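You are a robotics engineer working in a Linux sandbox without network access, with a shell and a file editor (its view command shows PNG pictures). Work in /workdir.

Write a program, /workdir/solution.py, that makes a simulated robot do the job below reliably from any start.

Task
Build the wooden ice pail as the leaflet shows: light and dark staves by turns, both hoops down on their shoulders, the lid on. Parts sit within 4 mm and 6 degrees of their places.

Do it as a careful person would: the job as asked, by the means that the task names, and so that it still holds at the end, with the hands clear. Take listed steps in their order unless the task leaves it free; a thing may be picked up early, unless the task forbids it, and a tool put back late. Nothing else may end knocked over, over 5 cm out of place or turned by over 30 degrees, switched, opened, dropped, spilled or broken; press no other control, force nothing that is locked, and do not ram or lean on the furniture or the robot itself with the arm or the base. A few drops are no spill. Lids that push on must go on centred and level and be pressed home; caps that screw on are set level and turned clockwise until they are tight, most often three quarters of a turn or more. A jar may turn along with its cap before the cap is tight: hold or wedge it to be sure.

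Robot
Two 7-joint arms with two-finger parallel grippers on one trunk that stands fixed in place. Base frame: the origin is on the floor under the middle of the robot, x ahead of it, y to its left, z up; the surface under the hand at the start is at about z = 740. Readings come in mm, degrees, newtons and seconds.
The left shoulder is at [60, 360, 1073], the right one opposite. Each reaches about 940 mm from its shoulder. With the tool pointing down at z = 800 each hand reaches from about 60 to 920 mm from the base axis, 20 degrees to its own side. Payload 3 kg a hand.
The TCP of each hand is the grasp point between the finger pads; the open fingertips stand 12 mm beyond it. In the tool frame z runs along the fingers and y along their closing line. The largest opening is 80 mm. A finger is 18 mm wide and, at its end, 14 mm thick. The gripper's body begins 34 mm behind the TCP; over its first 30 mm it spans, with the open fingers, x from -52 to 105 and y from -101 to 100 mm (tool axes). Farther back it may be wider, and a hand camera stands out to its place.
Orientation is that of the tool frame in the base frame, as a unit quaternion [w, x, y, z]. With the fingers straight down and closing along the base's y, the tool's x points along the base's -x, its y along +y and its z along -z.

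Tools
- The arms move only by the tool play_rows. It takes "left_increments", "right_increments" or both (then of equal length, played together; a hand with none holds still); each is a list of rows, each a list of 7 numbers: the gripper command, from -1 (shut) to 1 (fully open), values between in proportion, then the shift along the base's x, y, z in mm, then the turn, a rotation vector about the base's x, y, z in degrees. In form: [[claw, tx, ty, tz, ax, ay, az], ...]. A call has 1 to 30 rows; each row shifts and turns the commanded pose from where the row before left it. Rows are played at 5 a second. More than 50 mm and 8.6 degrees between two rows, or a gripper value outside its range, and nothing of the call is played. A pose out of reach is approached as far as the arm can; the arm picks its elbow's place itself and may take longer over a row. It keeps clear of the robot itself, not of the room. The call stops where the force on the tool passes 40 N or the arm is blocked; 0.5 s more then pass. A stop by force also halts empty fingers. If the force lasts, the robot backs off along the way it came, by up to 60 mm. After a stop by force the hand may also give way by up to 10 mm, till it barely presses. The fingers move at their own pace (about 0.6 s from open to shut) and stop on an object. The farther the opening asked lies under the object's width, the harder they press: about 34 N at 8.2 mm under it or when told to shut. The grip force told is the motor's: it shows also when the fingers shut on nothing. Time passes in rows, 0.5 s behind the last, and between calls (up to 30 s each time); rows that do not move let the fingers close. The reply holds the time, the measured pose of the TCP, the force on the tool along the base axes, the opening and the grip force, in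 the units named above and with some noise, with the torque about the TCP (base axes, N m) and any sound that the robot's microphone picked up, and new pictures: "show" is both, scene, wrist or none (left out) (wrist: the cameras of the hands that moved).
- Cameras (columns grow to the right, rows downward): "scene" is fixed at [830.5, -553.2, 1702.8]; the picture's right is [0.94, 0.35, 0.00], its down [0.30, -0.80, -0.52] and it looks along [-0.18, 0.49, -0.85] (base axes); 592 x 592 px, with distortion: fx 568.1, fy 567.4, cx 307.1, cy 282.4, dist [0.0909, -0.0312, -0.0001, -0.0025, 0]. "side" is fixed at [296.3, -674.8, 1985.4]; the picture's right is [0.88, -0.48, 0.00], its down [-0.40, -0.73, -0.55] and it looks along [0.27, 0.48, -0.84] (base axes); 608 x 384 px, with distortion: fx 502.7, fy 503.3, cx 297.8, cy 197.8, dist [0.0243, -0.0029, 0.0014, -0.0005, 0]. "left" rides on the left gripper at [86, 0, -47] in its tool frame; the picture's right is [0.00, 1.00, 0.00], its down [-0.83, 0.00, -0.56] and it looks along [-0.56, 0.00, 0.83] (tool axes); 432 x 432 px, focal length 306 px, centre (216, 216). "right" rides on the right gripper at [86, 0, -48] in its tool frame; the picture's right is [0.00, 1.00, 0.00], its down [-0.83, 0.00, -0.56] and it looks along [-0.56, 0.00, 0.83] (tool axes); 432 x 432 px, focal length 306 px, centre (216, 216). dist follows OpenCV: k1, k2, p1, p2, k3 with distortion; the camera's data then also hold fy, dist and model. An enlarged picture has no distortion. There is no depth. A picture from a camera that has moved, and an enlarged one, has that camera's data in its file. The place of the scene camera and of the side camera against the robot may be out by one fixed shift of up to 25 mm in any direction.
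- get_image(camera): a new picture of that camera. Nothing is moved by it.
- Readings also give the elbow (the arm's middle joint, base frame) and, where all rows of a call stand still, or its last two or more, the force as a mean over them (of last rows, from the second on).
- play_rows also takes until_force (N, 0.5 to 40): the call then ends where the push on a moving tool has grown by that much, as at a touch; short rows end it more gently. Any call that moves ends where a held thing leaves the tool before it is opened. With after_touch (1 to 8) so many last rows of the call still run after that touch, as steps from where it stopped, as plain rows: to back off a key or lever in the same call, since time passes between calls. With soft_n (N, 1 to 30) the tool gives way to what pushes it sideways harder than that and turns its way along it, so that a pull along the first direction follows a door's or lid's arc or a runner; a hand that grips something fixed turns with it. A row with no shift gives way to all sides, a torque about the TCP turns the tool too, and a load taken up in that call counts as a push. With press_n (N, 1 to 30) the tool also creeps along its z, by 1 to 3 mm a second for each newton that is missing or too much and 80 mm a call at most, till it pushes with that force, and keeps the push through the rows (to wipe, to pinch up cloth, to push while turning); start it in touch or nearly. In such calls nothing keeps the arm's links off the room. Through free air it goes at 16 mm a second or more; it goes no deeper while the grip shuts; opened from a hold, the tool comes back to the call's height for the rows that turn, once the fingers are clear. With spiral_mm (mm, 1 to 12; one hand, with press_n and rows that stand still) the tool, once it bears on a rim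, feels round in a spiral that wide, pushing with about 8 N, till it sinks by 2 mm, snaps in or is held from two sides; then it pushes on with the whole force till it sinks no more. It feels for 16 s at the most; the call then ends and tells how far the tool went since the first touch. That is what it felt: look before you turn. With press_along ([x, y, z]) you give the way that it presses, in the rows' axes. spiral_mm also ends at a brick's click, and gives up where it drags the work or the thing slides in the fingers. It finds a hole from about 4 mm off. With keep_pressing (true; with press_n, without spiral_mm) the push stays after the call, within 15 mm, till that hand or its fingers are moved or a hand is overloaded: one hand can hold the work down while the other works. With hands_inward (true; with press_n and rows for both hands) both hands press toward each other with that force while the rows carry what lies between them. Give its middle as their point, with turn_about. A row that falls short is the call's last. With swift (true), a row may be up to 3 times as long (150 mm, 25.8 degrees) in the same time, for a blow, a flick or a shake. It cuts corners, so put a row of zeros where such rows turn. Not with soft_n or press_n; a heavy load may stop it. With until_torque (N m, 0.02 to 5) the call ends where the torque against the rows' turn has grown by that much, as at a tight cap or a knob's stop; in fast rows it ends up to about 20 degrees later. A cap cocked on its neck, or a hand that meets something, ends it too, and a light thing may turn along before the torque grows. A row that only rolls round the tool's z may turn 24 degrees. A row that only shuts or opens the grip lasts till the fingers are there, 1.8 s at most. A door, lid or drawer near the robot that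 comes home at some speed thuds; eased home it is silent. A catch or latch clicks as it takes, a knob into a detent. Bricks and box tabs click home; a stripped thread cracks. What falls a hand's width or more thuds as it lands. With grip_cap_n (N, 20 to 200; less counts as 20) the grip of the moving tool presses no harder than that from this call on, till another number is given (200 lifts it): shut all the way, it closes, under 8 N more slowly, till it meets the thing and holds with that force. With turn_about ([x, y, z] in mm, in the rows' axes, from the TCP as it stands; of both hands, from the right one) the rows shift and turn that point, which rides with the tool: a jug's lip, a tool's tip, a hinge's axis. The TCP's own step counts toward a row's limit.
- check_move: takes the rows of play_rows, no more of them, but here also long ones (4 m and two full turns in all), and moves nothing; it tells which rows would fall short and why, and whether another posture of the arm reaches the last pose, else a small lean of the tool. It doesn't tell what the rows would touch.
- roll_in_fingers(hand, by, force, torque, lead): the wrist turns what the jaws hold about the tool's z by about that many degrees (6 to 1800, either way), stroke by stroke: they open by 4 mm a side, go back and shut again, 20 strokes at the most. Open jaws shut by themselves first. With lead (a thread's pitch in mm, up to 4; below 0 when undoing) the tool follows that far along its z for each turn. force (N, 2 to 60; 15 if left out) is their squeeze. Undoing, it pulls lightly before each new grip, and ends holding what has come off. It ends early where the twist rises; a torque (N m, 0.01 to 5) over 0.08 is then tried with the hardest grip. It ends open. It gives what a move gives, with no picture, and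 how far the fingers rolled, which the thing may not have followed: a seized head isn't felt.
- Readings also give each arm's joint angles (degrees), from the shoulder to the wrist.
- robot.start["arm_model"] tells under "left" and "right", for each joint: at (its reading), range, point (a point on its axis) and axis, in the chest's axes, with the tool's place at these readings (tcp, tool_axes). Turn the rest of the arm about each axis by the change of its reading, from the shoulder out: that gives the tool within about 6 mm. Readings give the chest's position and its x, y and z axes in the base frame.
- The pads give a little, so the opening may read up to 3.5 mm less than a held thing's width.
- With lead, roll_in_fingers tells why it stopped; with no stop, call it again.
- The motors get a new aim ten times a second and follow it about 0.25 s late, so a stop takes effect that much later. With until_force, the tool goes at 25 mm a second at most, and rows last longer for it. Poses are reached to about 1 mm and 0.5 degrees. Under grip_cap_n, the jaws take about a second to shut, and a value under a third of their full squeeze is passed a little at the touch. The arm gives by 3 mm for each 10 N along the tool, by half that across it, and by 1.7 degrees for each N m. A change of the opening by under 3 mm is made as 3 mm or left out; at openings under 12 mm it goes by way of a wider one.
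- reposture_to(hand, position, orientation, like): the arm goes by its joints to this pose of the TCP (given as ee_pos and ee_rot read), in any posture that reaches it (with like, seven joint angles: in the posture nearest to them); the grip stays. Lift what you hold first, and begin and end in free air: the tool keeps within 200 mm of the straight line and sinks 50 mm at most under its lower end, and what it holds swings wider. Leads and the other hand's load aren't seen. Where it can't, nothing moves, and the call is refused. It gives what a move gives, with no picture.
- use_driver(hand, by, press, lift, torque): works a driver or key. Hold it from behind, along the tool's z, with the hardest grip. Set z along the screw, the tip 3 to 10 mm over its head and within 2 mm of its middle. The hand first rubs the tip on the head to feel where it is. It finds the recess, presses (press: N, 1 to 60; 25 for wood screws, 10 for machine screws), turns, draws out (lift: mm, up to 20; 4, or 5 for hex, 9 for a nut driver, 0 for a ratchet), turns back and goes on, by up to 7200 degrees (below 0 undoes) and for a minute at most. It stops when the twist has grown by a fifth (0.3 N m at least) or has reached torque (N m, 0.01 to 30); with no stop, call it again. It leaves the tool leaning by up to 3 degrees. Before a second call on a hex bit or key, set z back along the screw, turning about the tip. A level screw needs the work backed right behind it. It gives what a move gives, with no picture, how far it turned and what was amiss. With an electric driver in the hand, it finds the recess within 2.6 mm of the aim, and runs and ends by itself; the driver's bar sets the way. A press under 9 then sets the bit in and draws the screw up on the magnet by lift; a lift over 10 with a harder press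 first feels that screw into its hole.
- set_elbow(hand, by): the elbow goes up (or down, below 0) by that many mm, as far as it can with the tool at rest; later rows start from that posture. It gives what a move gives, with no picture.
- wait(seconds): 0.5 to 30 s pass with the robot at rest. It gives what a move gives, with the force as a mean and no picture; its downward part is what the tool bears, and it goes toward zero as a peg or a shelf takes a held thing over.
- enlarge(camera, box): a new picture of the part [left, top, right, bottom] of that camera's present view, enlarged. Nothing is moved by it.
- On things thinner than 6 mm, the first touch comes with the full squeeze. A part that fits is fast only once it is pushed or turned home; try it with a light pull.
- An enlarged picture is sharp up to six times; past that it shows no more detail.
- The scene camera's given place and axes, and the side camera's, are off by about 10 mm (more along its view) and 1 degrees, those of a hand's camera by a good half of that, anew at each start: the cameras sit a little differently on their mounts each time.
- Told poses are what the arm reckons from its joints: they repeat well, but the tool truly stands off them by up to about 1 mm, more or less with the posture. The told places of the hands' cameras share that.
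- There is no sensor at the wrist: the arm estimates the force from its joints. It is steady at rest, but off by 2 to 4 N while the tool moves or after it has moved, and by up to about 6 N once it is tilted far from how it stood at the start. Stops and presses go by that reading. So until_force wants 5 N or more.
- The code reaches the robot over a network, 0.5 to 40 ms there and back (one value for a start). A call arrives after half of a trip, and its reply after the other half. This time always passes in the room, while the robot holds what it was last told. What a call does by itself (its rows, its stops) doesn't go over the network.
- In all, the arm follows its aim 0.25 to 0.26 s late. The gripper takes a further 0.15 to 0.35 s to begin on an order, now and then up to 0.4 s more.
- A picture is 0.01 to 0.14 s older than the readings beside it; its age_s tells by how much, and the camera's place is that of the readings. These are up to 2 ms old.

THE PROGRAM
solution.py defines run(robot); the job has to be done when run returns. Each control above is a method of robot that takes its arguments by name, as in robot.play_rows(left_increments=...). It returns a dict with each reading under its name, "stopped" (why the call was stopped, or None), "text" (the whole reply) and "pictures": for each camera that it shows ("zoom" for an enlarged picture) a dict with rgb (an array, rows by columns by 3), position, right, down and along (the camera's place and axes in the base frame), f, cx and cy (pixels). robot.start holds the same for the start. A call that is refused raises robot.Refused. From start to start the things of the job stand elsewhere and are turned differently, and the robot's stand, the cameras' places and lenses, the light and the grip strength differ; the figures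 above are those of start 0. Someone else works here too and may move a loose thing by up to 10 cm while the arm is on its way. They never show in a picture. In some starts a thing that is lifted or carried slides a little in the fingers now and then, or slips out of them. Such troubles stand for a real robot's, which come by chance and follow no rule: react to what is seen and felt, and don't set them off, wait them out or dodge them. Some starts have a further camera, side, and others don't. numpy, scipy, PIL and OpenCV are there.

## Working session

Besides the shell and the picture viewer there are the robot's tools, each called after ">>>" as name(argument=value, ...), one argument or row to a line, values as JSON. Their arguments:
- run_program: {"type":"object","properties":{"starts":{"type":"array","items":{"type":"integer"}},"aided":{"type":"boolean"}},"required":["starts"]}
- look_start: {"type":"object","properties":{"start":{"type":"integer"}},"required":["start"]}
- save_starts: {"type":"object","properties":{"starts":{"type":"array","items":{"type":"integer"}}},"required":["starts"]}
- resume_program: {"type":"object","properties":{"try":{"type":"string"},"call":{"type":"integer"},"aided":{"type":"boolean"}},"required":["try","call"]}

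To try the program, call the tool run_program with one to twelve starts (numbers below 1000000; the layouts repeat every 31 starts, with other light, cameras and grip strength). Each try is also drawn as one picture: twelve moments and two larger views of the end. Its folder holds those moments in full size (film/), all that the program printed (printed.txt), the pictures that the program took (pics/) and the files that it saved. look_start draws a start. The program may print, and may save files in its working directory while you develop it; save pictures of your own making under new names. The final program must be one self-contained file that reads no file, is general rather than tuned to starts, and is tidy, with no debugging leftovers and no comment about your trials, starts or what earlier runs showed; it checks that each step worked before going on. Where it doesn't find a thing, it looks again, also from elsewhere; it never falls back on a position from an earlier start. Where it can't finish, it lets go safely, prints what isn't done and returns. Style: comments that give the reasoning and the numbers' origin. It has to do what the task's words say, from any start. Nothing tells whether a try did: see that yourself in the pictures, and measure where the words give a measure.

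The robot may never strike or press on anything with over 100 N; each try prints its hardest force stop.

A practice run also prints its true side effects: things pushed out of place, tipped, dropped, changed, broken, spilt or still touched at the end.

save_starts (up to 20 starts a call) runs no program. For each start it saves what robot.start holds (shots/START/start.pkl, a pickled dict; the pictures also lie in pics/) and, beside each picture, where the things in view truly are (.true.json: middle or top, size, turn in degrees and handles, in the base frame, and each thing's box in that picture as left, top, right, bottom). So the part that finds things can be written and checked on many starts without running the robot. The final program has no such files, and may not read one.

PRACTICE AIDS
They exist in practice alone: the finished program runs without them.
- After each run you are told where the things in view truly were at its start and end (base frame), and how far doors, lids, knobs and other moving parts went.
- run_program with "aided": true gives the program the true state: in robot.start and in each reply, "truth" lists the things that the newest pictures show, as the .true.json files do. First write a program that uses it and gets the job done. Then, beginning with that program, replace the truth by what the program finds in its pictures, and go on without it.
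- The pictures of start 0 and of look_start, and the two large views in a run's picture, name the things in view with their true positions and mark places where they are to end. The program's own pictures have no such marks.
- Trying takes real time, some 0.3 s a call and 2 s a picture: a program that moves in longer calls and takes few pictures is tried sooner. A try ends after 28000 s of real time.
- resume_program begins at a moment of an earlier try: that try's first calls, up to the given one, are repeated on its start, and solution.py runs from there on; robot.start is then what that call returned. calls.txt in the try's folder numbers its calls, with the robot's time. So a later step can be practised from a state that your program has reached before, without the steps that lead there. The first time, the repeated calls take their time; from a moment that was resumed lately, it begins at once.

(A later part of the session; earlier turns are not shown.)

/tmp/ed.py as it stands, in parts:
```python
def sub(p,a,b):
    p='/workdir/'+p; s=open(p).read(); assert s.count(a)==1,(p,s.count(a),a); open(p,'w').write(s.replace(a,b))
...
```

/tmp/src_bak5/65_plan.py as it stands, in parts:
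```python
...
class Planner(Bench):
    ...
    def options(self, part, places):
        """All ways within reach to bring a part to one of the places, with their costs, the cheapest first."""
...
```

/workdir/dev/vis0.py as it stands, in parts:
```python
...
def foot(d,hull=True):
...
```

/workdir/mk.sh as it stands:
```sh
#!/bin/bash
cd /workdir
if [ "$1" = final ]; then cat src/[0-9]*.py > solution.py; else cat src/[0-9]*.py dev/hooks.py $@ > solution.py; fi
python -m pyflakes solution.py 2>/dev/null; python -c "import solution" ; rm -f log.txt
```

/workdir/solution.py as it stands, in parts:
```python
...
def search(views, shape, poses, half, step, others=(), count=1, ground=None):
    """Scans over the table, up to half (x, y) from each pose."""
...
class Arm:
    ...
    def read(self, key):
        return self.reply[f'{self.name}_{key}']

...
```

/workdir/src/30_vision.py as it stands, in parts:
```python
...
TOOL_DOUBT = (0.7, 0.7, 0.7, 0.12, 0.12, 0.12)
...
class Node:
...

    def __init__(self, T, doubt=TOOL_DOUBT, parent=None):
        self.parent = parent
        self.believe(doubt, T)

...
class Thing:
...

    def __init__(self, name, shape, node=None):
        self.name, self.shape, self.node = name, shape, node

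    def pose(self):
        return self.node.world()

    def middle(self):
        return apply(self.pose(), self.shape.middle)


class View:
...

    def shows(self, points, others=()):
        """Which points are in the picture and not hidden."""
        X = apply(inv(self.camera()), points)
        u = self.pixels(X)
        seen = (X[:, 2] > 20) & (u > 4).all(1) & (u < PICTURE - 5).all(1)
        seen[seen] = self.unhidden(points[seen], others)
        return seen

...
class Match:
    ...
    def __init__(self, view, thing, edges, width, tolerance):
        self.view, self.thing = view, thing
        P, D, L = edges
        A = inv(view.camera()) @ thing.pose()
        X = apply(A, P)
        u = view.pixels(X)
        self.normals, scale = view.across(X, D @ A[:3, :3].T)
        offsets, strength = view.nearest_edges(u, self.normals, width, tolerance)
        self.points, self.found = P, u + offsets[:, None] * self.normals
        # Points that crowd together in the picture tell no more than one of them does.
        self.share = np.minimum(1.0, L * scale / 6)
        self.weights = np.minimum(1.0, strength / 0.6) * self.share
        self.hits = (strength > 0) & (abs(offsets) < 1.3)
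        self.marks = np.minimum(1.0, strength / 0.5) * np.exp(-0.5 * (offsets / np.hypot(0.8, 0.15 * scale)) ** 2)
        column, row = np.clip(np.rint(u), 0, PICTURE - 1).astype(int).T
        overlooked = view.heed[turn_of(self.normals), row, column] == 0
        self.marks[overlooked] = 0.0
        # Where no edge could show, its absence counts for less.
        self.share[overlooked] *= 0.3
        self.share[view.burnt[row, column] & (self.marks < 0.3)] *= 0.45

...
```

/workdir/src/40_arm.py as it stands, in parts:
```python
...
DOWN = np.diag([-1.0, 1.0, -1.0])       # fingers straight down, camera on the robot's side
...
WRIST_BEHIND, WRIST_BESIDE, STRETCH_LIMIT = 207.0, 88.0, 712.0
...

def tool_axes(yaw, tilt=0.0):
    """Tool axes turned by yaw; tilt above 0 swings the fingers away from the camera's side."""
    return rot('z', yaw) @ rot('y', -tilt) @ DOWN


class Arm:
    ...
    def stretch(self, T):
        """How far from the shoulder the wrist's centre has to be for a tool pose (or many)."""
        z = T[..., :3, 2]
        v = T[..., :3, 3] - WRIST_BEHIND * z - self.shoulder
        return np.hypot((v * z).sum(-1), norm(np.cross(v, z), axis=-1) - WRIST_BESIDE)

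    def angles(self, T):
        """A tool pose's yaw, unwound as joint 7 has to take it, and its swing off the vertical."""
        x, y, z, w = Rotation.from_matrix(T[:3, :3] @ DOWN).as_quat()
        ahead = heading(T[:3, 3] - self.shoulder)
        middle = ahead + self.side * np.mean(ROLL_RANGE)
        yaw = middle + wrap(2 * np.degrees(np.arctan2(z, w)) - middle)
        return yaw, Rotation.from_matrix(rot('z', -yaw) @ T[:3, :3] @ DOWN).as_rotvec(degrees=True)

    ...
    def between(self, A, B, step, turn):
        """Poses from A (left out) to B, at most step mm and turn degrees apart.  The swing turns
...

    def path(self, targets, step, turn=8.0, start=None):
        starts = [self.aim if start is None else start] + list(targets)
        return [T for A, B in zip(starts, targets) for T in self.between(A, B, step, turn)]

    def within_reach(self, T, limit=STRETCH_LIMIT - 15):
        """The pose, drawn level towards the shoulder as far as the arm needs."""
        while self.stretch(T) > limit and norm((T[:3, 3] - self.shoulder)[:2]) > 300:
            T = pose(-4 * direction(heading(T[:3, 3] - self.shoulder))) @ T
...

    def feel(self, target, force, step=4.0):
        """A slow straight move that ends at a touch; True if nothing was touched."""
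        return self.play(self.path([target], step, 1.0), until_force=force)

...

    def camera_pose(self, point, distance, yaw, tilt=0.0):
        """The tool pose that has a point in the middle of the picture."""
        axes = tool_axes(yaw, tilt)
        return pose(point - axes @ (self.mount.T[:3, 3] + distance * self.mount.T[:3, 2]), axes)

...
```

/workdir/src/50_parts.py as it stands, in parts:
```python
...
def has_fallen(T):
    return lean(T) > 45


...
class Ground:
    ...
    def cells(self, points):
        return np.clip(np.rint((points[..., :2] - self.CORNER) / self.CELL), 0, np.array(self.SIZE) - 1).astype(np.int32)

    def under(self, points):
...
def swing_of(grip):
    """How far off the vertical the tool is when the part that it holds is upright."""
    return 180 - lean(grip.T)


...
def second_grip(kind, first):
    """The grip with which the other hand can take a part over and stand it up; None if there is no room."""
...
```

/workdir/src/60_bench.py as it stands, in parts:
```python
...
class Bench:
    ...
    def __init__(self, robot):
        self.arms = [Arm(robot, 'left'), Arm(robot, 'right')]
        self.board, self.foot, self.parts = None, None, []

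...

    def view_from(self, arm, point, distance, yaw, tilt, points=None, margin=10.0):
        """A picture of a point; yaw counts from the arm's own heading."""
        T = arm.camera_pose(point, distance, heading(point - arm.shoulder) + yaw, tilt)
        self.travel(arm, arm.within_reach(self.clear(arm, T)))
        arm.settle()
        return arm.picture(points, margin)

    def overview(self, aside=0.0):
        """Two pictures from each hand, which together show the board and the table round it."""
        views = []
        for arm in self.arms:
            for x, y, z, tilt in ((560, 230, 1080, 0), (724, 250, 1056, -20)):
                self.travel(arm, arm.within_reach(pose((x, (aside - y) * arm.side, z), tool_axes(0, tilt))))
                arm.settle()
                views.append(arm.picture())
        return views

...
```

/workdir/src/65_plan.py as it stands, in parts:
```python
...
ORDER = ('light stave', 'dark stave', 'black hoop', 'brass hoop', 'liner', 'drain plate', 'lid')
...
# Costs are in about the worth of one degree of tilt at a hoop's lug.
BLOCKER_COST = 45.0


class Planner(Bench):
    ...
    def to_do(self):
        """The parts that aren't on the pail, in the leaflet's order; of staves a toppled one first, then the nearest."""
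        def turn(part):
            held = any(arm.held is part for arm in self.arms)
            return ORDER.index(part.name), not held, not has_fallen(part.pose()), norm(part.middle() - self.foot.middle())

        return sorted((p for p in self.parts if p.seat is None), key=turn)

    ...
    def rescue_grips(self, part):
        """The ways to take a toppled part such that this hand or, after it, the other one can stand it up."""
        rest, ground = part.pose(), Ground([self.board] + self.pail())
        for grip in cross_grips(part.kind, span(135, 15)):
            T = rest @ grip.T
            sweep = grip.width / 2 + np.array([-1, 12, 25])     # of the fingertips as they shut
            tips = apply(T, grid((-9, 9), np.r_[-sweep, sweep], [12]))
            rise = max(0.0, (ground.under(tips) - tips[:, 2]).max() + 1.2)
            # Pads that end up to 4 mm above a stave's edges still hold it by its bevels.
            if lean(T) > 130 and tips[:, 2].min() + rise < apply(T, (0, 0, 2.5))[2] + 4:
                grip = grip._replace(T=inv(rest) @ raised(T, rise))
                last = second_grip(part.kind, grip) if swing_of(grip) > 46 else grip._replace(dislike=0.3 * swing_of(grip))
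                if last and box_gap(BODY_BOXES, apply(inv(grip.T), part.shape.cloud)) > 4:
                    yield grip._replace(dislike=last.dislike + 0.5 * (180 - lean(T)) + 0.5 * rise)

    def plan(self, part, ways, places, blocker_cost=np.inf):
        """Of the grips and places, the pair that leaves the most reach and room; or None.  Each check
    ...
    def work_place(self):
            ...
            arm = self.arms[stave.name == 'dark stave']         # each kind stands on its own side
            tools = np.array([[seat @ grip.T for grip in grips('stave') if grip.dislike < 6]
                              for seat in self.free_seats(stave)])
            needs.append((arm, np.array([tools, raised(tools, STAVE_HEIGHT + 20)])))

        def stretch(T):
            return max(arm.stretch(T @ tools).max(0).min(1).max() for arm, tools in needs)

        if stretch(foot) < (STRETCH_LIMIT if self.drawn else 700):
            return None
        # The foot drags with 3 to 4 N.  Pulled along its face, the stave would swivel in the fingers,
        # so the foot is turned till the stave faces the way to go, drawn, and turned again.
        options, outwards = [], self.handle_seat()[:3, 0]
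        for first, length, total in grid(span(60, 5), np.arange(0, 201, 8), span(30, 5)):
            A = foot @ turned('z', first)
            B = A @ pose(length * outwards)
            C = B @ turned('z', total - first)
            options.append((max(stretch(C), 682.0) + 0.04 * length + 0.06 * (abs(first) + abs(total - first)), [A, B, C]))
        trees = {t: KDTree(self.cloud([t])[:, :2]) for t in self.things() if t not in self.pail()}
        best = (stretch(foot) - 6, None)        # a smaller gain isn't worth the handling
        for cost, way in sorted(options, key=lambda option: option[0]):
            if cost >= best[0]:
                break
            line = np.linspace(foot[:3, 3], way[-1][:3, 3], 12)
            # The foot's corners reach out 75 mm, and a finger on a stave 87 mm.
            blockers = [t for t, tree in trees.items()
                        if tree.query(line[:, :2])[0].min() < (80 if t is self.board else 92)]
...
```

```bash
cd /workdir && cat src/70_job.py; cat dev/hooks.py
```

```text
# ---------------------------------------------------------------- the job

TRIES = 14              # steps in a row that bring no part on, before giving up
LOOK_HEIGHT = 75.0      # from this far above a grip, the part is in the middle of the picture


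def way_in(kind):
    """Offsets from a part's seat (in its own axes): where it is measured above the pail, and
    where it is lined up once more, just short of the tightest place."""
    if kind == 'stave':
        # 6 mm further out, its bevelled sides clear the neighbours by 2.3 mm.
        return (6, 0, STAVE_HEIGHT + 16), (6, 0, FOOT_TOP - GROOVE_FLOOR + 5)
    if kind == 'black hoop':        # it has to pass the upper shoulder, with 0.6 mm to spare
        return (0, 0, STAVE_HEIGHT - LOWER_SHOULDER + 26), (0, 0, UPPER_SHOULDER - LOWER_SHOULDER + 4)
    depth = {'brass hoop': STAVE_HEIGHT - UPPER_SHOULDER + 1, 'liner': PAIL_TOP - FOOT_TOP,
             'drain plate': LINER_HEIGHT - LINER_FLOOR, 'lid': LID_PLUG}[kind]
    return (0, 0, depth + 26), (0, 0, depth + 4)


class Job(Planner):
    # ---- taking and letting go

    def take(self, plan):
        """Brings open fingers down round the part and shuts them.  False if the part turns
        out to stand a little elsewhere, and the plan has to be made anew."""
        part, arm, grip = plan.part, plan.arm, plan.grip
        planned, views = part.pose(), []
        above = self.clear(arm, backed(planned @ grip.T, LOOK_HEIGHT, grip.axial))
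        # Someone may have moved it, so it is measured again: from 45 mm aside, where a
        # stave shows its face, and from just above.
        self.travel(arm, min((above @ pose((0, y, 0)) for y in (45, -45)),
                             key=lambda T: (self.walled_in(T), arm.stretch(T))))
        arm.jaws(grip.coming)
        flat = has_fallen(planned) and part.kind == 'stave'
        for rise in (30.0, 5.0 if flat else 0.0):
            if not self.look_at(arm, part, views):
                part.lost = True
                raise Setback(f'the {part.name} is not where it was')
            if max(misfit(part.kind, planned, part.pose())) > 6:
                return False
            if len(views) == 1:
                arm.move(part.pose() @ inv(planned) @ above)
            if not arm.feel(backed(part.pose() @ pose(-grip.lead) @ grip.T, rise, grip.axial), 10, 5.0):
                raise Setback(f'the hand met something on its way down to the {part.name}')
        if grip.lead.any():         # this pushes the part on by a millimetre
            arm.feel(part.pose() @ pose(grip.lead) @ grip.T, 7, 1.2)
            part.put(arm.at @ inv(grip.T), LOOSE)
        if flat:        # its edges may lie right on the board, so the fingertips feel for that
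            arm.put_down(backed(part.pose() @ grip.T, -4), 9)
        arm.jaws(0)
        part.tried.append(arm.aim)
        self.have(arm, part, grip, arm.aim)
        if not arm.holds():
            self.let_go(arm)
            raise Setback(f'the fingers missed the {part.name}')
        return True

    def have(self, arm, part, grip, source):
        part.put(inv(arm.at) @ part.pose(), PADS, arm.node)
        arm.held, arm.grip, arm.source = part, grip, source
        part.seat, part.lost = None, False

    def lift(self, arm):
        """Lifts the held part clear, slowly for as long as it may catch on something."""
        if not arm.feel(raised(arm.aim, STAVE_HEIGHT if self.is_on_pail(arm.held) else 18), 15, 3.0):
            raise Setback(f'the {arm.held.name} did not come up: {arm.stopped}')
        arm.move(self.clear(arm, arm.aim), step=25.0)

    def tool_for(self, arm, place, offset=(0, 0, 0)):
        """The tool pose that puts the held part at an offset from a place."""
        return self.foot.pose() @ place @ pose(offset) @ inv(arm.held.node.T)

    def let_go(self, arm):
        arm.held.put(arm.held.pose(), LOOSE)
        arm.held = None
        arm.jaws(arm.grip.leaving)
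        arm.feel(backed(arm.aim, 25, arm.grip.axial), 10, 5.0)

    def check_held(self, arm):
        """Measures the held part from both hands."""
        arm.settle()
        if arm.is_empty():
            raise Setback(f'the {arm.held.name} has slipped out')
        points = self.cloud([arm.held])
        return self.see_held(arm, [arm.picture(points, 15), self.from_other(arm, points)])

    def descend(self, arm, T):
        """Lines the tool up over a pose, which levels a part that has slid, and only then goes down."""
        arm.move(raised(T, max(0.0, arm.aim[2, 3] - T[2, 3])), T)

    def set_down(self, arm, place):
        """Stands the held part on the board."""
        self.travel(arm, self.clear(arm, self.tool_for(arm, place)))
        if self.check_held(arm):    # a stave stands only if it is let go within 5 degrees of upright
            self.descend(arm, self.tool_for(arm, place, (0, 0, 40)))
        arm.put_down(self.tool_for(arm, place, (0, 0, -6)), 16)
        self.let_go(arm)
        self.park(arm)

    def stand_held(self, arm):
        """Stands the held part on a free spot, clear of the hands' work at the pail; False if there is none."""
        plan = self.plan_aside(arm.held, self.foot.middle() + circle(100, 0))
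        if plan:
            self.set_down(arm, plan.place)
        return bool(plan)

    def put_back(self, arm):
        """Puts the held part where it was taken from; but a holder is too narrow to be found blind."""
        arm.feel(self.clear(arm, arm.aim), 20, 5.0)
        if arm.held.kind == 'stave' and self.stand_held(arm):
            return
        if arm.source is None:      # it was handed over, so it goes straight down till it touches
            arm.put_down(raised(arm.aim, BOARD_Z - self.cloud([arm.held])[:, 2].min() - 5), 20)
        else:
            arm.held.lost = True
            self.travel(arm, self.clear(arm, arm.source))
            arm.put_down(arm.source, 15)

    def free_hands(self):
        """Puts down what is held, and draws both hands back."""
        for arm in sorted(self.arms, key=lambda arm: bool(arm.held)):
            if arm.held and not arm.is_empty():
                try:
                    self.put_back(arm)
                except Setback as setback:
                    print(f'While putting a part down: {setback}.')
            if arm.held:
                arm.held.lost = True
                self.let_go(arm)
            arm.feel(self.clear(arm, arm.aim), 20, 5.0)
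        for arm in self.arms:
            self.park(arm)

    # ---- putting a part on the pail

    def measure(self, arm, held_too):
        """Measures the pail from the working hand, and perhaps the held part against it."""
        part = arm.held
        arm.settle()
        if not arm.holds():
            raise Setback(f'the {part.name} has slipped out')
        points = self.cloud(self.pail() + [part])
        views = [arm.picture(points, 6)]
        if not self.see_pail(views):
            raise Setback('the pail is not where it was')
        if held_too:
            views += filter(None, [self.watch(arm, points)])
            if not self.see_held(arm, views):
                raise Setback(f'the {part.name} is not seen in the fingers')

    def lower(self, arm, place):
        """Brings the held part down from above the pail; True if it comes to bear at its seat's height."""
        kind = arm.held.kind
        high, low = way_in(kind)
        self.measure(arm, True)
        self.descend(arm, self.tool_for(arm, place, high))
        if not arm.feel(self.tool_for(arm, place, low), 8, 5.0):
            return False
        # Low down, a stave is hidden by its neighbours and the black hoop by the hand: only the pail is measured.
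        self.measure(arm, kind not in ('stave', 'black hoop'))
        if not all(arm.feel(self.tool_for(arm, place, offset), 8, 1.5) for offset in (low, (0, 0, low[2]))):
            return False
        # Slowly past the mouth, and onto the seat with about 7 N.
        height = low[2]
        for stop, step in ((height - 10, 1.5), (3.0, 5.0), (-5.0, 1.0)):
            if stop < height and not arm.feel(self.tool_for(arm, place, (0, 0, stop)), 7, step):
                break
            height = min(height, stop)
        arm.ease()
        return arm.holds() and abs(arm.at[2, 3] - self.tool_for(arm, place)[2, 3]) < 1.8

    def withdraw(self, arm, place):
        """Takes the held part back up the way it came."""
        if not arm.holds():
            raise Setback(f'the {arm.held.name} has slipped out')
        for offset in way_in(arm.held.kind)[::-1]:
            T = self.tool_for(arm, place, offset)
            rise = T[2, 3] - arm.aim[2, 3]
            if rise > 0 and not (arm.feel(raised(arm.aim, rise), 15, 5.0) and arm.feel(T, 15, 2.0)):
                raise Setback(f'the {arm.held.name} is stuck')

    def inspect(self, part, place):
        """Looks at the pail from both sides, and counts the part as seated only if it is seen there."""
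        for arm in self.arms:
            self.park(arm)
        points = self.cloud(self.pail() + [part])
        self.arms[0].settle()
        views = [self.arms[0].picture(points, 10)]
        if not self.see_pail(views):
            raise Setback('the pail is not where it was')
        views += filter(None, [self.watch(self.arms[0], points)])
        part.put(place, PLACED, self.foot.node)
        rivals = scan(views, part.shape, [part.pose()], grid(span(6, 1.5), span(6, 1.5), np.arange(0, 50, 1.5)), 1.5,
                      [t for t in self.things() if t is not part])
        score = self.refit(views, part, rivals, PLACED)
        off, angle = misfit(part.kind, place, part.node.T)
        if score < SURE or off > 2.5 or angle > 3.0:        # well inside the 4 mm and 6 degrees allowed
            part.put(part.pose(), LOOSE)
            part.lost = True
            raise Setback(f'the {part.name} is not seen in its place')
        part.seat = place
        for other in self.off_the_pail(views):
            raise Setback(f'a {other.name} may have come off the pail')

    def add(self, plan):
        arm, place = plan.arm, plan.place
        if self.take(plan):
            self.lift(arm)
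            self.travel(arm, self.clear(arm, self.tool_for(arm, place, way_in(plan.part.kind)[0])))
            for _ in range(3):
                if self.lower(arm, place):
                    self.let_go(arm)
                    self.inspect(plan.part, place)
                    return
                self.withdraw(arm, place)
            raise Setback(f'the {plan.part.name} does not go in')

    # ---- making room and reach

    def set_aside(self, part, keep_clear=np.zeros((0, 3)), blocker_cost=BLOCKER_COST):
        """Stands a part upright on a free spot of the board, or first what is in the way of that."""
        # A hand that takes a toppled stave or drain plate from above would have to lie
        # flat on the board to stand it up, so as a rule it passes it on to the other one.
        toppled = has_fallen(part.pose()) and part.kind in ('stave', 'drain plate')
        if toppled:
            plan = self.plan(part, self.rescue_grips(part), [inv(self.foot.pose()) @ part.pose()], blocker_cost)
        else:
            plan = self.plan_aside(part, keep_clear) or self.plan_aside(part, keep_clear, blocker_cost)
        if not plan:
            raise Setback(f'no way to move the {part.name}')
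        if plan.blockers:
            return self.set_aside(plan.blockers[0], self.hand_room(plan), np.inf)
        arm = plan.arm
        if self.take(plan):
            self.lift(arm)
            if not toppled:
                self.set_down(arm, plan.place)
            elif not self.stand_held(self.hand_over(arm) if swing_of(plan.grip) > 46 else arm):
                raise Setback(f'no room to stand the {part.name} up')

    def hand_over(self, arm):
        """Passes the held part to the other hand.  The two tools meet in a V over the board, beside the pail."""
        part, taker, grip = arm.held, self.other(arm), second_grip(arm.held.kind, arm.grip)
        half, y = lean(inv(grip.T) @ arm.grip.T) / 2, self.foot.middle()[1]
        spot = (self.board.pose()[0, 3] - 80, y - np.copysign(140, y), 0)
        meeting = pose(spot, tool_axes(90 * taker.side, half)) @ inv(grip.T)
        meeting = pose(spot - apply(meeting, part.shape.middle)) @ meeting
        mine, theirs = meeting @ inv(part.node.T), meeting @ grip.T
        rise = max(self.safe_height(arm, mine) - mine[2, 3], self.safe_height(taker, theirs) - theirs[2, 3])
        ready = raised(theirs, rise) @ pose((0, 0, -110))
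        self.travel(arm, raised(mine, rise))
        taker.jaws(grip.coming)
        self.swing(taker, ready)
        try:
            if not self.check_held(arm):
                raise Setback(f'the {part.name} is not seen in the fingers')
            taker.move(part.pose() @ grip.T @ pose((0, 0, -60)))
            # A pad that touches first prises the part out of the other hand, and the two arms'
            # reckonings differ by a millimetre or two: so the second hand goes by its own picture.
            taker.settle()
            view = self.from_other(arm, self.cloud([part]))
            view.tool.believe((2, 2, 2, 0.15, 0.15, 0.15))
            fit([(view, part)], [view.tool], self.things())
            T = view.told @ inv(view.tool.T) @ part.pose() @ grip.T
            for back in (30, 0):
                if not taker.feel(T @ pose((0, 0, -back)), 10, 5.0):
                    raise Setback(f'the second hand met something on its way to the {part.name}')
                taker.trim()
            taker.jaws(0)
            if abs(taker.width() - grip.width) > 4:
                raise Setback(f'the second hand missed the {part.name}')
        except Setback:
            taker.jaws(grip.coming)
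            taker.feel(ready, 20, 5.0)
            arm.settle()        # for a fresh reading of whether it still holds the part
            raise
        self.have(taker, part, grip, None)
        arm.held = None
        arm.jaws(arm.grip.leaving)
        arm.feel(arm.aim @ pose((0, 0, -90)), 10, 5.0)
        return taker

    def draw_pail(self, stave, way):
        """Slides the pail through some poses by a stave that stands in its groove."""
        place, plan = stave.seat, self.plan(stave, grips('stave'), [stave.seat])
        if not plan:
            raise Setback('no way to take hold of the pail')
        arm = plan.arm
        if self.take(plan):
            # The stave is raised 1.5 mm, so that it doesn't press the foot onto the board.
            for T in [self.foot.pose()] + way:
                if not arm.feel(T @ place @ pose((0, 0, 1.5)) @ inv(stave.node.T), 15, 3.0):
                    break
            self.foot.put(stave.pose() @ inv(place), STANDING)
            self.measure(arm, False)
            # The foot trails a little, so the stave is stood straight in it again.
            arm.put_down(self.tool_for(arm, place, (0, 0, -3)), 4.5)
            self.let_go(arm)
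            self.drawn = True
        self.inspect(stave, place)

    # ---- the leaflet's steps

    def advance(self, part):
        """Puts a part on, or does what has to be done first."""
        places = self.free_seats(part)
        for place in places:
            if max(misfit(part.kind, self.foot.pose() @ place, part.pose())) < 3:     # it has dropped right in
                return self.inspect(part, place)
        early = [p for name in ORDER[max(2, ORDER.index(part.name) + 1):] for p in self.parts
                 if p.name == name and self.is_on_pail(p)]
        if early:                   # these shut its way in
            return self.set_aside(early[-1])
        if has_fallen(part.pose()):
            return self.set_aside(part)
        # The far slots are beyond reach where the foot stands at first.
        better = self.work_place() if part.kind == 'stave' else None
        if better:
            way, lane, blockers = better
            if blockers:
                return self.set_aside(blockers[0], lane)
            places = [self.handle_seat()]
            for stave in self.pail()[1:]:
                if np.allclose(stave.seat, places[0]):
                    return self.draw_pail(stave, way)
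        plan = self.plan(part, grips(part.kind), places, BLOCKER_COST)
        if not plan or (plan.blockers and lean(part.pose()) > 5):       # it may be lying on them
            return self.set_aside(part)
        if plan.blockers:
            return self.set_aside(plan.blockers[0], self.hand_room(plan))
        return self.add(plan)

    def build(self):
        """Works through the leaflet; returns None, or why it gave up."""
        self.survey()
        fewest, tries, trouble = len(self.parts), 0, None
        while self.to_do():
            if len(self.to_do()) < fewest:
                fewest, tries = len(self.to_do()), 0
            tries += 1
            if tries > TRIES:
                return trouble or 'no headway'
            try:
                if trouble:
                    self.free_hands()
                    missing = self.look_round()
                    if missing:
                        return f'the {missing[0].name} is not found'
                    trouble = None
                self.advance(self.to_do()[0])
            except Setback as setback:
                trouble = str(setback)
                print(f'Setback: {trouble}.')
        return None


def run(robot):
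    job = Job(robot)
    try:
        trouble = job.build()
    except (Setback, robot.Refused) as error:
        trouble = str(error)
    if not trouble:
        print('The pail is built.')
        return
    done = [p.name for p in job.parts if p.seat is not None]
    left = [name for name in ORDER for _ in range((4 if name.endswith('stave') else 1) - done.count(name))]
    print(f'Not finished: {trouble}.  Not on the pail: {", ".join(left)}.')
    try:
        job.free_hands()
    except (Setback, robot.Refused) as error:
        print(f'The hands could not be drawn back: {error}.')


# ======== DEV HOOKS ========
TOLD_MOUNT = pose((85.9, 0, -47.7), rot('y', -34.22) @ rot('z', 90))
import pickle, time as _time, traceback, os, functools
np.set_printoptions(precision=2, suppress=True, linewidth=170)
_T0 = _time.time(); _LOG = open('log.txt', 'w'); _N = [0]; _J = [None]; _R = [None]; _DEPTH = [0]
def note(*a):
    r = _R[0]
    print(f'[{r.n:4d} t{r.t:6.1f}]' + ' ' * _DEPTH[0], *a, file=_LOG, flush=True)
class Rec:
    def __init__(s, r): s.r = r; s.start = r.start; s.Refused = r.Refused; s.n = 0; s.t = 0; s.truth = None; s.pics = []; s.elbow = 0; s.relbow = 0
    def __getattr__(s, n):
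        f = getattr(s.r, n)
        def g(**k):
            s.n += 1
            try: o = f(**k)
            except s.Refused as e: note('REFUSED', n, str(e)[:300]); raise
            s.t = o.get('time', s.t) or s.t
            if 'left_elbow' in o: s.elbow = max(s.elbow, o['left_elbow'][1]); s.relbow = min(s.relbow, o['right_elbow'][1])
            if o.get('truth'): s.truth = o['truth']
            if n in ('get_image', 'enlarge'): s.pics.append((s.n, list(o['pictures'].values())[0]))
            if o.get('stopped'):
                h = 'left' if 'left_increments' in k else 'right'
                note('STOP', o['stopped'][10:75], o.get(h + '_contact_force'), o.get(h + '_ee_pos'), 'w', o.get(h + '_grip_width'), *([o.get(h + '_elbow'), o.get(h + '_joint angles')] if 'asked' not in o['stopped'] else []), [l for l in o['text'].split('\n') if 'sound' in l or 'heard' in l])
            elif n == 'check_move' and 'every row' not in o['text']: note('check', o['text'][:200].replace('\n', ' '))
            elif 'text' in o and n == 'play_rows':
                ex = [l for l in o['text'].split('\n') if any(w in l for w in ('sound', 'heard', 'short'))]
                if ex: note('TEXT', ex)
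            return o
        return g
_CASES = []
def _overlay(view, things, others, tag, n):
    j = _J[0]; r = j.arms[0].robot; arm = [a for a in j.arms if a.mount is view.mount][0]
    _CASES.append(dict(n=n, tag=tag, pic=view.index, tool=view.tool.T.copy(), mount=view.mount.T.copy(), arm=arm.name, width=arm.width(), subject=j.things().index(things[0]),
                       things=[(t.name, t.kind, t.pose().copy(), t.seat) for t in j.things()]))
    k = 1.5
    im = cv2.resize(view.rgb, None, fx=k, fy=k, interpolation=cv2.INTER_CUBIC)
    for t in things:
        e = view.edges_of(t, others)
        if len(e[0]) < 3: continue
        m = Match(view, t, e, 2, 1)
        u = view.pixels(apply(inv(view.camera()) @ t.pose(), e[0]))
        for p, h in zip(u, m.hits):
            cv2.circle(im, tuple(int(round(v * 16)) for v in (p + 0.5) * k - 0.5), 14, (0, 255, 0) if h else (255, 0, 0), -1, cv2.LINE_AA, 4)
    cv2.imwrite(f'o{n:04d}_{tag}.jpg', im[::-1, ::-1, ::-1], [cv2.IMWRITE_JPEG_QUALITY, 85])
def _v(T): return to_vector(T)
def _wrap(cls, name, after=None, before=None):
    if not hasattr(cls, name): return
    f = getattr(cls, name)
    @functools.wraps(f)
    def g(self, *a, **k):
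        if before: before(self, *a, **k)
        _DEPTH[0] += 1
        try: r = f(self, *a, **k)
        except Setback as e:
            if not getattr(e, 'noted', 0): note('SETBACK in', name, e, _sups()); e.noted = 1; _flush(_J[0], _J[0].things(), 'fail') if _J[0].things() else 0
            raise
        finally: _DEPTH[0] -= 1
        if after: after(self, r, *a, **k)
        return r
    setattr(cls, name, g)
_last = {}
_pic = Arm.picture
def _picture(self, *a, **k):
    v = _pic(self, *a, **k); v.index = len(self.robot.pics) - 1; _last.setdefault('views', []).append((self.robot.n, v)); return v
Arm.picture = _picture
_sup = support
def support(*a, **k):
    r = _sup(*a, **k); _last.setdefault('sup', []).append(round(float(r), 2)); return r
def _sups():
    s = _last.pop('sup', []); return s if len(s) < 9 else s[:4] + ['..'] + s[-4:]
def _after_measure(s, r, arm, held_too):
    p = arm.held; place = _last['place']
    note('meas', held_too, 'off', _v(inv(s.foot.pose() @ place) @ p.pose()), 'inhand', _v(p.node.T @ inv(_last['grip0'])), 'foot', _v(s.foot.pose())[[0, 1, 2, 5]], _sups(), 'F', arm.read('contact_force'))
    _flush(s, [p] + s.pail(), 'meas')
def _flush(s, things, tag):
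    for n, v in _last.pop('views', []): _overlay(v, things, s.things(), tag, n)
def _after_look(s, r, arm, part, views):
    note('look', part.name, r, _v(part.pose()), _sups())
    _flush(s, [part], 'look')
def _after_lift(s, r, plan):
    arm, part = plan.arm, plan.part
    if not r: return note('take: moved')
    note('took', part.name, 'w', arm.width(), 'f', arm.read('finger_force'), 'inhand', _v(part.node.T @ inv(_last['grip0'])), _sups(), 'F', arm.read('contact_force'))
    _flush(s, [part], 'took')
def _after_inspect(s, r, part, place):
    note('inspect', part.name, _v(inv(s.foot.pose() @ place) @ part.pose()), 'foot', _v(s.foot.pose())[[0, 1, 2, 5]], _sups())
    _flush(s, [part] + [p for p in s.pail() if p is not part], 'insp')
def _after_lower(s, r, arm, place):
    note('lower', r, 'off', _v(inv(s.foot.pose() @ place) @ arm.held.pose()), 'F', arm.read('contact_force'), arm.read('wrist_torque'))
def _after_plan(s, r, part, ways, places, *a):
    if not r: note('plan none', part.name); return
    arm, grip, place = r.arm, r.grip.T, r.place; _last['grip0'] = inv(grip); _last['place'] = place
    pick, put = part.pose() @ grip, s.foot.pose() @ place @ grip
    note('plan', part.name, arm.name, 'dislike %.0f' % r.grip.dislike, 'slot %.0f' % heading(place[:3, 0]), (s.foot.pose() @ place)[:2, 3], 'yaw %.0f>%.0f' % (arm.angles(pick)[0], arm.angles(put)[0]), 'tilt %.0f>%.0f' % (180 - lean(pick), -arm.angles(put)[1][1]), 'stretch %.0f %.0f' % (arm.stretch(pick), arm.stretch(put)), [b.name for b in r.blockers])
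def _after_survey(s, r):
    for t in s.things(): note(t.name, _v(t.pose()))
    _flush(s, s.things(), 'survey')
def _checkpoint(s, part):
    robots = [a.robot for a in s.arms]; replies = [a.reply for a in s.arms]
    for a in s.arms: a.robot = a.reply = None
    state = {'mounts': [a.mount.T for a in s.arms], 'claws': [a.claw for a in s.arms], 'things': [(t.name, t.kind, t.node.T, t.seat) for t in s.things()]}
    for a, r, q in zip(s.arms, robots, replies): a.robot, a.reply = r, q
    pickle.dump(state, open(f'state{robots[0].n:04d}.pkl', 'wb'))
    note('=== add', part.name)
_wrap(Job, 'measure', _after_measure); _wrap(Job, 'look_at', _after_look); _wrap(Job, 'take', _after_lift); _wrap(Job, 'lift'); _wrap(Job, 'set_aside', None, lambda s, p, *a: note('ASIDE', p.name, p.middle(), 'lean %.0f' % lean(p.pose()))); _wrap(Job, 'put_back', None, lambda s, a: note('put back')); _wrap(Job, 'add'); _wrap(Job, 'draw_pail', None, lambda s, p, w: note('draw to', _v(w[0])[5], _v(w[-1]), 'from', _v(s.foot.pose()))); _wrap(Job, 'set_aside', lambda s, r, p, *a: (note('set aside', p.name, _v(p.pose()), _sups()), _flush(s, [p], 'aside'))); _wrap(Job, 'free_hands', lambda s, r: note('hands free')); _wrap(Job, 'look_round', _after_survey); _wrap(Job, 'inspect', _after_inspect); _wrap(Job, 'reach_for'); _wrap(Job, 'plan', _after_plan)
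_wrap(Job, 'survey', _after_survey); _wrap(Job, 'advance', None, _checkpoint)
_wrap(Job, 'calibrate', lambda s, r: note('calib', r, [_v(inv(TOLD_MOUNT) @ a.mount.T) for a in s.arms], _v(s.foot.pose()), _sups()))
_wrap(Job, 'find_foot', lambda s, r, v: note('foot', r and _v(r.pose()), _sups()))
_wrap(Job, 'find_board', lambda s, r, v: note('board', r and _v(r.pose()), _sups()))
_wrap(Job, 'find_staves', lambda s, r, v: note('staves', r, _sups()))
_wrap(Job, 'find', lambda s, r, p, *a, **k: note('find', p.name, r, _v(p.pose()), sorted(_last.pop('sup', []))[::-1][:6]))
_wrap(Job, 'lower', _after_lower)
_wrap(Job, 'bears_out', lambda s, r, p, sc: note('closer', p.name, r, '%.2f' % sc, _last['sup'][-1:]) if sc <= SURE else 0)
_wrap(Arm, 'reposture', lambda s, r, T, *a: note('swung', s.name, r, T[:3, 3], s.read('joint angles'), s.read('elbow')) if abs(T[0, 3] - 500) > 0.01 or not r else 0)
_wrap(Job, 'find_again', lambda s, r, p, v: note('again', p.name, 'LOST' if p.lost else 'found', p.middle(), 'lean %.0f' % lean(p.pose()), 'xz %.2f' % p.pose()[2, 0], sorted(_last.pop('sup', []))[::-1][:6]), lambda s, p, v: _last.pop('sup', 0))
_wrap(Job, 'hand_over', lambda s, r, a: note('handed', r.width(), r.read('contact_force'), _v(r.held.node.T @ r.grip.T)), lambda s, a: note('hand over from', a.name, _v(a.grip.T), 'to', _v(second_grip(a.held.kind, a.grip).T)))
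_wrap(Job, 'check_held', lambda s, r, a: (note('check held', r, _v(a.held.node.T @ a.grip.T), _sups(), 'w', a.width()), _flush(s, [a.held], 'held')))
_wrap(Arm, 'trim', lambda s, r: note('trimmed', _v(inv(s.aim) @ s.at)), lambda s: note('trim', _v(inv(s.aim) @ s.at)))
_wrap(Job, 'set_down', lambda s, r, a, p: note('set down'))
def _parts_support(s, views):
    ms = pair_up(list(itertools.product(views, s.pail()[1:])), s.things(), 2, 1)
    note('PARTS', ' '.join('%s %.2f/%d' % (p.name[:2], _sup(ms, p), sum(m.share.sum() for m in ms if m.thing is p)) for p in s.pail()[1:]))
_wrap(Job, 'off_the_pail', lambda s, r, v: _last.pop('sup', 0), _parts_support)
_init = Job.__init__
def _job_init(self, robot):
    _J[0] = self; _R[0] = robot; _init(self, robot)
Job.__init__ = _job_init
_run = run
def run(robot):
    r = Rec(robot)
    try: _run(r)
    except Exception: traceback.print_exc(); note(traceback.format_exc())
    finally:
        pickle.dump(r.pics, open('pics.pkl', 'wb')); pickle.dump(_CASES, open('cases.pkl', 'wb'))
        print('calls', r.n, 'pics', len(r.pics), 'robot time', r.t, 'real %.0f' % (_time.time() - _T0), 'cpu %.0f' % _time.process_time(), 'elbows', r.elbow, r.relbow)
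```

```bash
cd /workdir && ls runs | tail -15; ls runs/043_start93 | head -30; sed -n 345,362p runs/043_start93/calls.txt | cut -c1-400; cat runs/043_start93/printed.txt | head -30
```

```text
042_start82
042_start83
042_start84
043_start75
043_start85
043_start86
043_start87
043_start88
043_start89
043_start90
043_start91
043_start92
043_start93
043_start94
043_start95
calls.txt
cases.pkl
film
film.png
log.txt
o0006_survey.jpg
o0009_survey.jpg
o0013_survey.jpg
o0016_survey.jpg
o0020_survey.jpg
o0023_survey.jpg
o0026_survey.jpg
o0029_survey.jpg
o0034_survey.jpg
o0037_survey.jpg
o0040_survey.jpg
o0043_survey.jpg
o0050_look.jpg
o0054_look.jpg
o0061_meas.jpg
o0062_meas.jpg
o0066_meas.jpg
o0078_insp.jpg
o0079_insp.jpg
o0084_look.jpg
o0088_look.jpg
o0096_meas.jpg
o0105_insp.jpg
o0106_insp.jpg
o0111_look.jpg
345 542.8 s enlarge
346 545.5 s check_move
347 549.0 s play_rows
348 550.5 s play_rows
349 551.5 s wait
350 551.5 s enlarge
351 553.1 s play_rows
352 557.9 s play_rows
353 558.9 s wait
354 558.9 s enlarge
355 561.1 s play_rows
356 566.6 s play_rows
357 567.3 s play_rows
358 568.6 s play_rows
359 572.4 s reposture_to
360 573.9 s play_rows
361 577.2 s play_rows
362 578.2 s wait
Setback: the hand met something on its way down to the black hoop.
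The pail is built.
calls 553 pics 122 robot time 905.1 real 1347 cpu 165 elbows 423.0 -431.9
```

```bash
cd /workdir && grep -h "met something" runs/0[34]*/log.txt | sort | uniq -c | sort -rn | head -20; grep -l "met something" runs/0[34]*/log.txt
```

```text
      1 [ 355 t 561.1]    SETBACK in take the hand met something on its way down to the black hoop []
runs/043_start93/log.txt
```

```bash
cd /workdir && grep -n "355 t" runs/043_start93/log.txt; ls runs/043_start93 | grep -E "o03[456]"; ls runs/043_start93/pics | sed -n 70,90p
```

```text
126:[ 355 t 561.1]    STOP  row 7 (left hand): the force on the tool changed by as much as w [-1.6, -2.0, 1.7] [731.2, 322.0, 773.9] w 32.2 []
127:[ 355 t 561.1]    SETBACK in take the hand met something on its way down to the black hoop []
o0344_insp.jpg
o0345_insp.jpg
o0350_look.jpg
o0354_look.jpg
o0363_survey.jpg
o0366_survey.jpg
152_left.png
166_zoom.json
166_zoom.png
167_zoom.json
167_zoom.png
172_zoom.json
172_zoom.png
177_zoom.json
177_zoom.png
185_left.json
185_left.png
186_zoom.json
186_zoom.png
190_left.json
190_left.png
205_zoom.json
205_zoom.png
206_zoom.json
206_zoom.png
211_zoom.json
211_zoom.png
```

View /workdir/runs/043_start93/o0354_look.jpg

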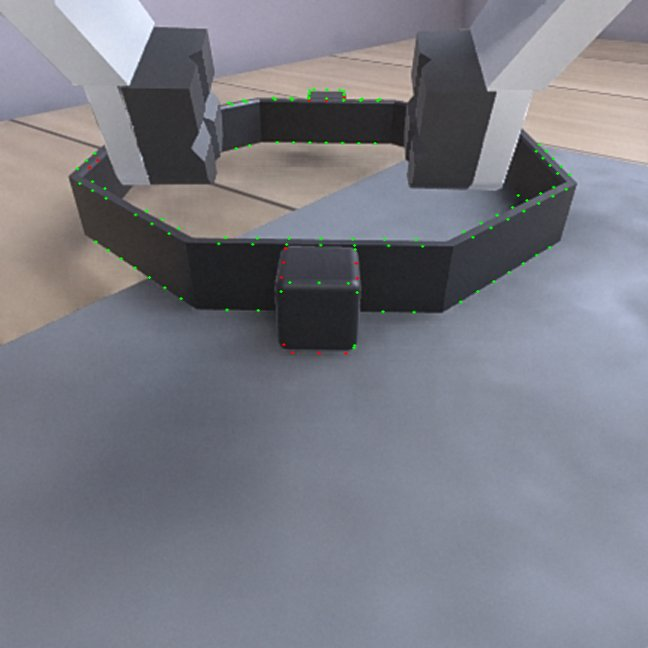

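```bash
cd /workdir && cp -r src /tmp/src_bak8 && cat > dev/lint.py <<'EOF'
import ast, re, sys, collections
src = open('solution.py').read()
tree = ast.parse(src)
loads = collections.Counter(); attr_loads = collections.Counter(); attr_stores = collections.Counter()
for n in ast.walk(tree):
    if isinstance(n, ast.Name) and isinstance(n.ctx, ast.Load): loads[n.id] += 1
    if isinstance(n, ast.Attribute): (attr_loads if isinstance(n.ctx, ast.Load) else attr_stores)[n.attr] += 1
for n in tree.body:
    names = []
    if isinstance(n, (ast.FunctionDef, ast.ClassDef)): names = [n.name]
    elif isinstance(n, ast.Assign): names = [m.id for t in n.targets for m in ast.walk(t) if isinstance(m, ast.Name)]
    elif isinstance(n, (ast.Import, ast.ImportFrom)): names = [a.asname or a.name for a in n.names]
    for k in names:
        if not loads[k]: print('unused global', k, n.lineno)
    if isinstance(n, ast.ClassDef):
        for m in n.body:
            if isinstance(m, ast.FunctionDef) and not attr_loads[m.name] and not m.name.startswith('__'): print('unused method', n.name, m.name)
for a in attr_stores:
    if not attr_loads[a]: print('attr never read', a)
for f in ast.walk(tree):
    if isinstance(f, ast.FunctionDef):
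        st = {m.id for m in ast.walk(f) if isinstance(m, ast.Name) and isinstance(m.ctx, ast.Store)} | {a.arg for a in f.args.args}
        ld = {m.id for m in ast.walk(f) if isinstance(m, ast.Name) and isinstance(m.ctx, ast.Load)}
        for k in st - ld - {'_', 'self'}: print('unused local', f.name, k, f.lineno)
for i, l in enumerate(src.split('\n'), 1):
    if len(l) > 120: print('long', i, len(l), l.strip()[:90])
    if l != l.rstrip(): print('trailing', i)
for m in re.finditer(r'\n{4,}', src): print('blank run at', src[:m.start()].count('\n') + 1)
for i, l in enumerate(src.split('\n'), 1):
    if re.search(r'\b(trial|start \d|starts\b|run \d|debug|open\(|pickle|truth|TODO)', l): print('word', i, l.strip()[:110])
# default arguments that no call overrides
calls = collections.defaultdict(list)
for n in ast.walk(tree):
    if isinstance(n, ast.Call):
        name = n.func.attr if isinstance(n.func, ast.Attribute) else getattr(n.func, 'id', None)
        calls[name].append(n)
for c in ast.walk(tree):
    if isinstance(c, (ast.Module, ast.ClassDef)):
        for f in c.body:
            if isinstance(f, ast.FunctionDef) and f.args.defaults:
                name = c.name if f.name == '__init__' else f.name
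                args = [a.arg for a in f.args.args][isinstance(c, ast.ClassDef):]
                for k, a in list(enumerate(args))[-len(f.args.defaults):]:
                    given = [len(x.args) > k or any(kw.arg == a for kw in x.keywords) or any(isinstance(y, ast.Starred) for y in x.args[:k + 1] if False) for x in calls[name]]
                    if not any(given): print('default never overridden', name, a)
                    if given and all(given): print('default never used', name, a)
EOF
./mk.sh final; python dev/lint.py; wc solution.py
```

```text
unused global run 2122
attr never read hits
unused local angles x 750
unused local angles y 750
long 973 121 return np.clip(np.rint((points[..., :2] - self.CORNER) / self.CELL), 0, np.array(self.SIZE
long 1546 121 """The parts that aren't on the pail, in the leaflet's order; of staves a toppled one firs
long 1549 122 return ORDER.index(part.name), not held, not has_fallen(part.pose()), norm(part.middle() -
long 1659 123 last = second_grip(part.kind, grip) if swing_of(grip) > 46 else grip._replace(dislike=0.3 
long 1752 122 options.append((max(stretch(C), 682.0) + 0.04 * length + 0.06 * (abs(first) + abs(total - 
word 774 starts = [self.aim if start is None else start] + list(targets)
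word 775 return [T for A, B in zip(starts, targets) for T in self.between(A, B, step, turn)]
default never used tool_axes tilt
default never overridden Node parent
default never used Thing node
default never used shows others
default never overridden path start
default never overridden within_reach limit
default never used feel step
default never used camera_pose tilt
default never used view_from points
default never used view_from margin
default never used overview aside
  2137  13755 105712 solution.py
```

```bash
cd /workdir && cat /tmp/ed.py && cat > /tmp/e1.py <<'EOF'
import sys; sys.path.insert(0, '/tmp')
from ed import *
sub('src/30_vision.py', "        self.hits = (strength > 0) & (abs(offsets) < 1.3)\n", "")
sub('dev/hooks.py', "zip(u, m.hits)", "zip(u, m.marks > 0.25)")
sub('src/30_vision.py', """    def __init__(self, T, doubt=TOOL_DOUBT, parent=None):
        self.parent = parent
""", """    def __init__(self, T, doubt=TOOL_DOUBT):
        self.parent = None
""")
sub('src/30_vision.py', "def __init__(self, name, shape, node=None):", "def __init__(self, name, shape, node):")
sub('src/30_vision.py', "def shows(self, points, others=()):", "def shows(self, points, others):")
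sub('src/40_arm.py', "def tool_axes(yaw, tilt=0.0):", "def tool_axes(yaw, tilt):")
sub('src/40_arm.py', "x, y, z, w = Rotation.from_matrix(T[:3, :3] @ DOWN).as_quat()", "z, w = Rotation.from_matrix(T[:3, :3] @ DOWN).as_quat()[2:]")
sub('src/40_arm.py', """    def path(self, targets, step, turn=8.0, start=None):
        starts = [self.aim if start is None else start] + list(targets)
        return [T for A, B in zip(starts, targets) for T in self.between(A, B, step, turn)]

    def within_reach(self, T, limit=STRETCH_LIMIT - 15):
        \"\"\"The pose, drawn level towards the shoulder as far as the arm needs.\"\"\"
        while self.stretch(T) > limit and""", """    def path(self, targets, step, turn=8.0):
        \"\"\"Poses from the present aim through the targets; a row may turn by 8.6 degrees.\"\"\"
        return [T for A, B in zip([self.aim, *targets], targets) for T in self.between(A, B, step, turn)]

    def within_reach(self, T):
        \"\"\"The pose, drawn level towards the shoulder as far as the arm needs.\"\"\"
        while self.stretch(T) > STRETCH_LIMIT - 15 and""")
sub('src/40_arm.py', "def feel(self, target, force, step=4.0):", "def feel(self, target, force, step):")
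sub('src/40_arm.py', '''"""A slow straight move that ends at a touch; True if nothing was touched."""''',
    '''"""A straight move, step mm a row, that ends at a touch of force N; True if nothing was touched.
        The force reading drifts by 2 to 4 N in motion, so 7 N is the lightest touch asked for."""''')
sub('src/40_arm.py', "def camera_pose(self, point, distance, yaw, tilt=0.0):", "def camera_pose(self, point, distance, yaw, tilt):")
sub('src/60_bench.py', "def view_from(self, arm, point, distance, yaw, tilt, points=None, margin=10.0):", "def view_from(self, arm, point, distance, yaw, tilt, points, margin):")
sub('src/60_bench.py', "def overview(self, aside=0.0):", "def overview(self, aside):")
sub('src/50_parts.py', """        return np.clip(np.rint((points[..., :2] - self.CORNER) / self.CELL), 0, np.array(self.SIZE) - 1).astype(np.int32)
""", """        cells = np.rint((points[..., :2] - self.CORNER) / self.CELL)
        return np.clip(cells, 0, np.array(self.SIZE) - 1).astype(np.int32)
""")
sub('src/65_plan.py', '''        """The parts that aren't on the pail, in the leaflet's order; of staves a toppled one first, then the nearest."""
        def turn(part):
            held = any(arm.held is part for arm in self.arms)
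            return ORDER.index(part.name), not held, not has_fallen(part.pose()), norm(part.middle() - self.foot.middle())
''', '''        """The parts that aren't on the pail, in the leaflet's order.  Of like staves, one
        in a hand comes first, then a toppled one, then the nearest."""
        def turn(part):
            held = any(arm.held is part for arm in self.arms)
            distance = norm(part.middle() - self.foot.middle())
            return ORDER.index(part.name), not held, not has_fallen(part.pose()), distance
''')
sub('src/65_plan.py', """                last = second_grip(part.kind, grip) if swing_of(grip) > 46 else grip._replace(dislike=0.3 * swing_of(grip))
""", """                swing = swing_of(grip)
                last = second_grip(part.kind, grip) if swing > MOST_SWING else grip._replace(dislike=0.3 * swing)
""")
sub('src/70_job.py', "if swing_of(plan.grip) > 46 else arm", "if swing_of(plan.grip) > MOST_SWING else arm")
sub('src/65_plan.py', """BLOCKER_COST = 45.0
""", """BLOCKER_COST = 45.0
MOST_SWING = 46.0       # further off the vertical, a hand can't stand a part on the board and stay clear of it
""")
sub('src/65_plan.py', """            options.append((max(stretch(C), 682.0) + 0.04 * length + 0.06 * (abs(first) + abs(total - first)), [A, B, C]))
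""", """            handling = 0.04 * length + 0.06 * (abs(first) + abs(total - first))
            options.append((max(stretch(C), STRETCH_LIMIT - 30) + handling, [A, B, C]))
""")
sub('src/65_plan.py', "(STRETCH_LIMIT if self.drawn else 700)", "STRETCH_LIMIT - (0 if self.drawn else 12)")
EOF
python /tmp/e1.py && ./mk.sh final; python dev/lint.py; grep -n "Node(.*,.*,.*)" solution.py | head; for f in src/*.py; do echo $f; tail -c 40 $f | od -c | tail -3; done
```

```text
def sub(p,a,b):
    p='/workdir/'+p; s=open(p).read(); assert s.count(a)==1,(p,s.count(a),a); open(p,'w').write(s.replace(a,b))
def between(p,a,b,new):
    p='/workdir/'+p; s=open(p).read(); i=s.index(a); j=s.index(b,i) if b else len(s); open(p,'w').write(s[:i]+new+s[j:])
unused global run 2128
705:        self.mount = Node(self.told_mount(robot.get_image(camera=name)['pictures'][name]), (7, 7, 7, 0.7, 0.7, 0.7))
1285:            alone = Thing('foot', foot.shape, Node(T, (10, 10, 10, 1, 1, 5)))
1310:            each = [Thing('foot', foot.shape, Node(T, (10, 10, 10, 1, 1, 5))) for _ in views]
src/10_head.py
0000020   n   g   e   (   -   n   ,       n       +       1   )       *
0000040       s   t   e   p  \n  \n  \n
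0000050
src/20_shapes.py
0000020                   r   e   t   u   r   n       s   .   f   i   n
0000040   i   s   h   (   )  \n  \n  \n
0000050
src/30_vision.py
0000020   f   o   r       m       i   n       m   i   n   e   )       +
0000040       3   .   0   )  \n  \n  \n
0000050
src/40_arm.py
0000020   )  \n                                   r   e   t   u   r   n
0000040       v   i   e   w  \n  \n  \n
0000050
src/50_parts.py
0000020   d   e   ,       0   )   ,       a   x   i   s   =   2   )   .
0000040   m   i   n   (   )  \n  \n  \n
0000050
src/60_bench.py
0000020   S   U   R   E       -       0   .   0   8       e   l   s   e
0000040       N   o   n   e  \n  \n  \n
0000050
src/65_plan.py
0000020  \n                                   r   e   t   u   r   n    
0000040   b   e   s   t   [   1   ]  \n
0000050
src/70_job.py
0000020       d   r   a   w   n       b   a   c   k   :       {   e   r
0000040   r   o   r   }   .   '   )  \n
0000050
```

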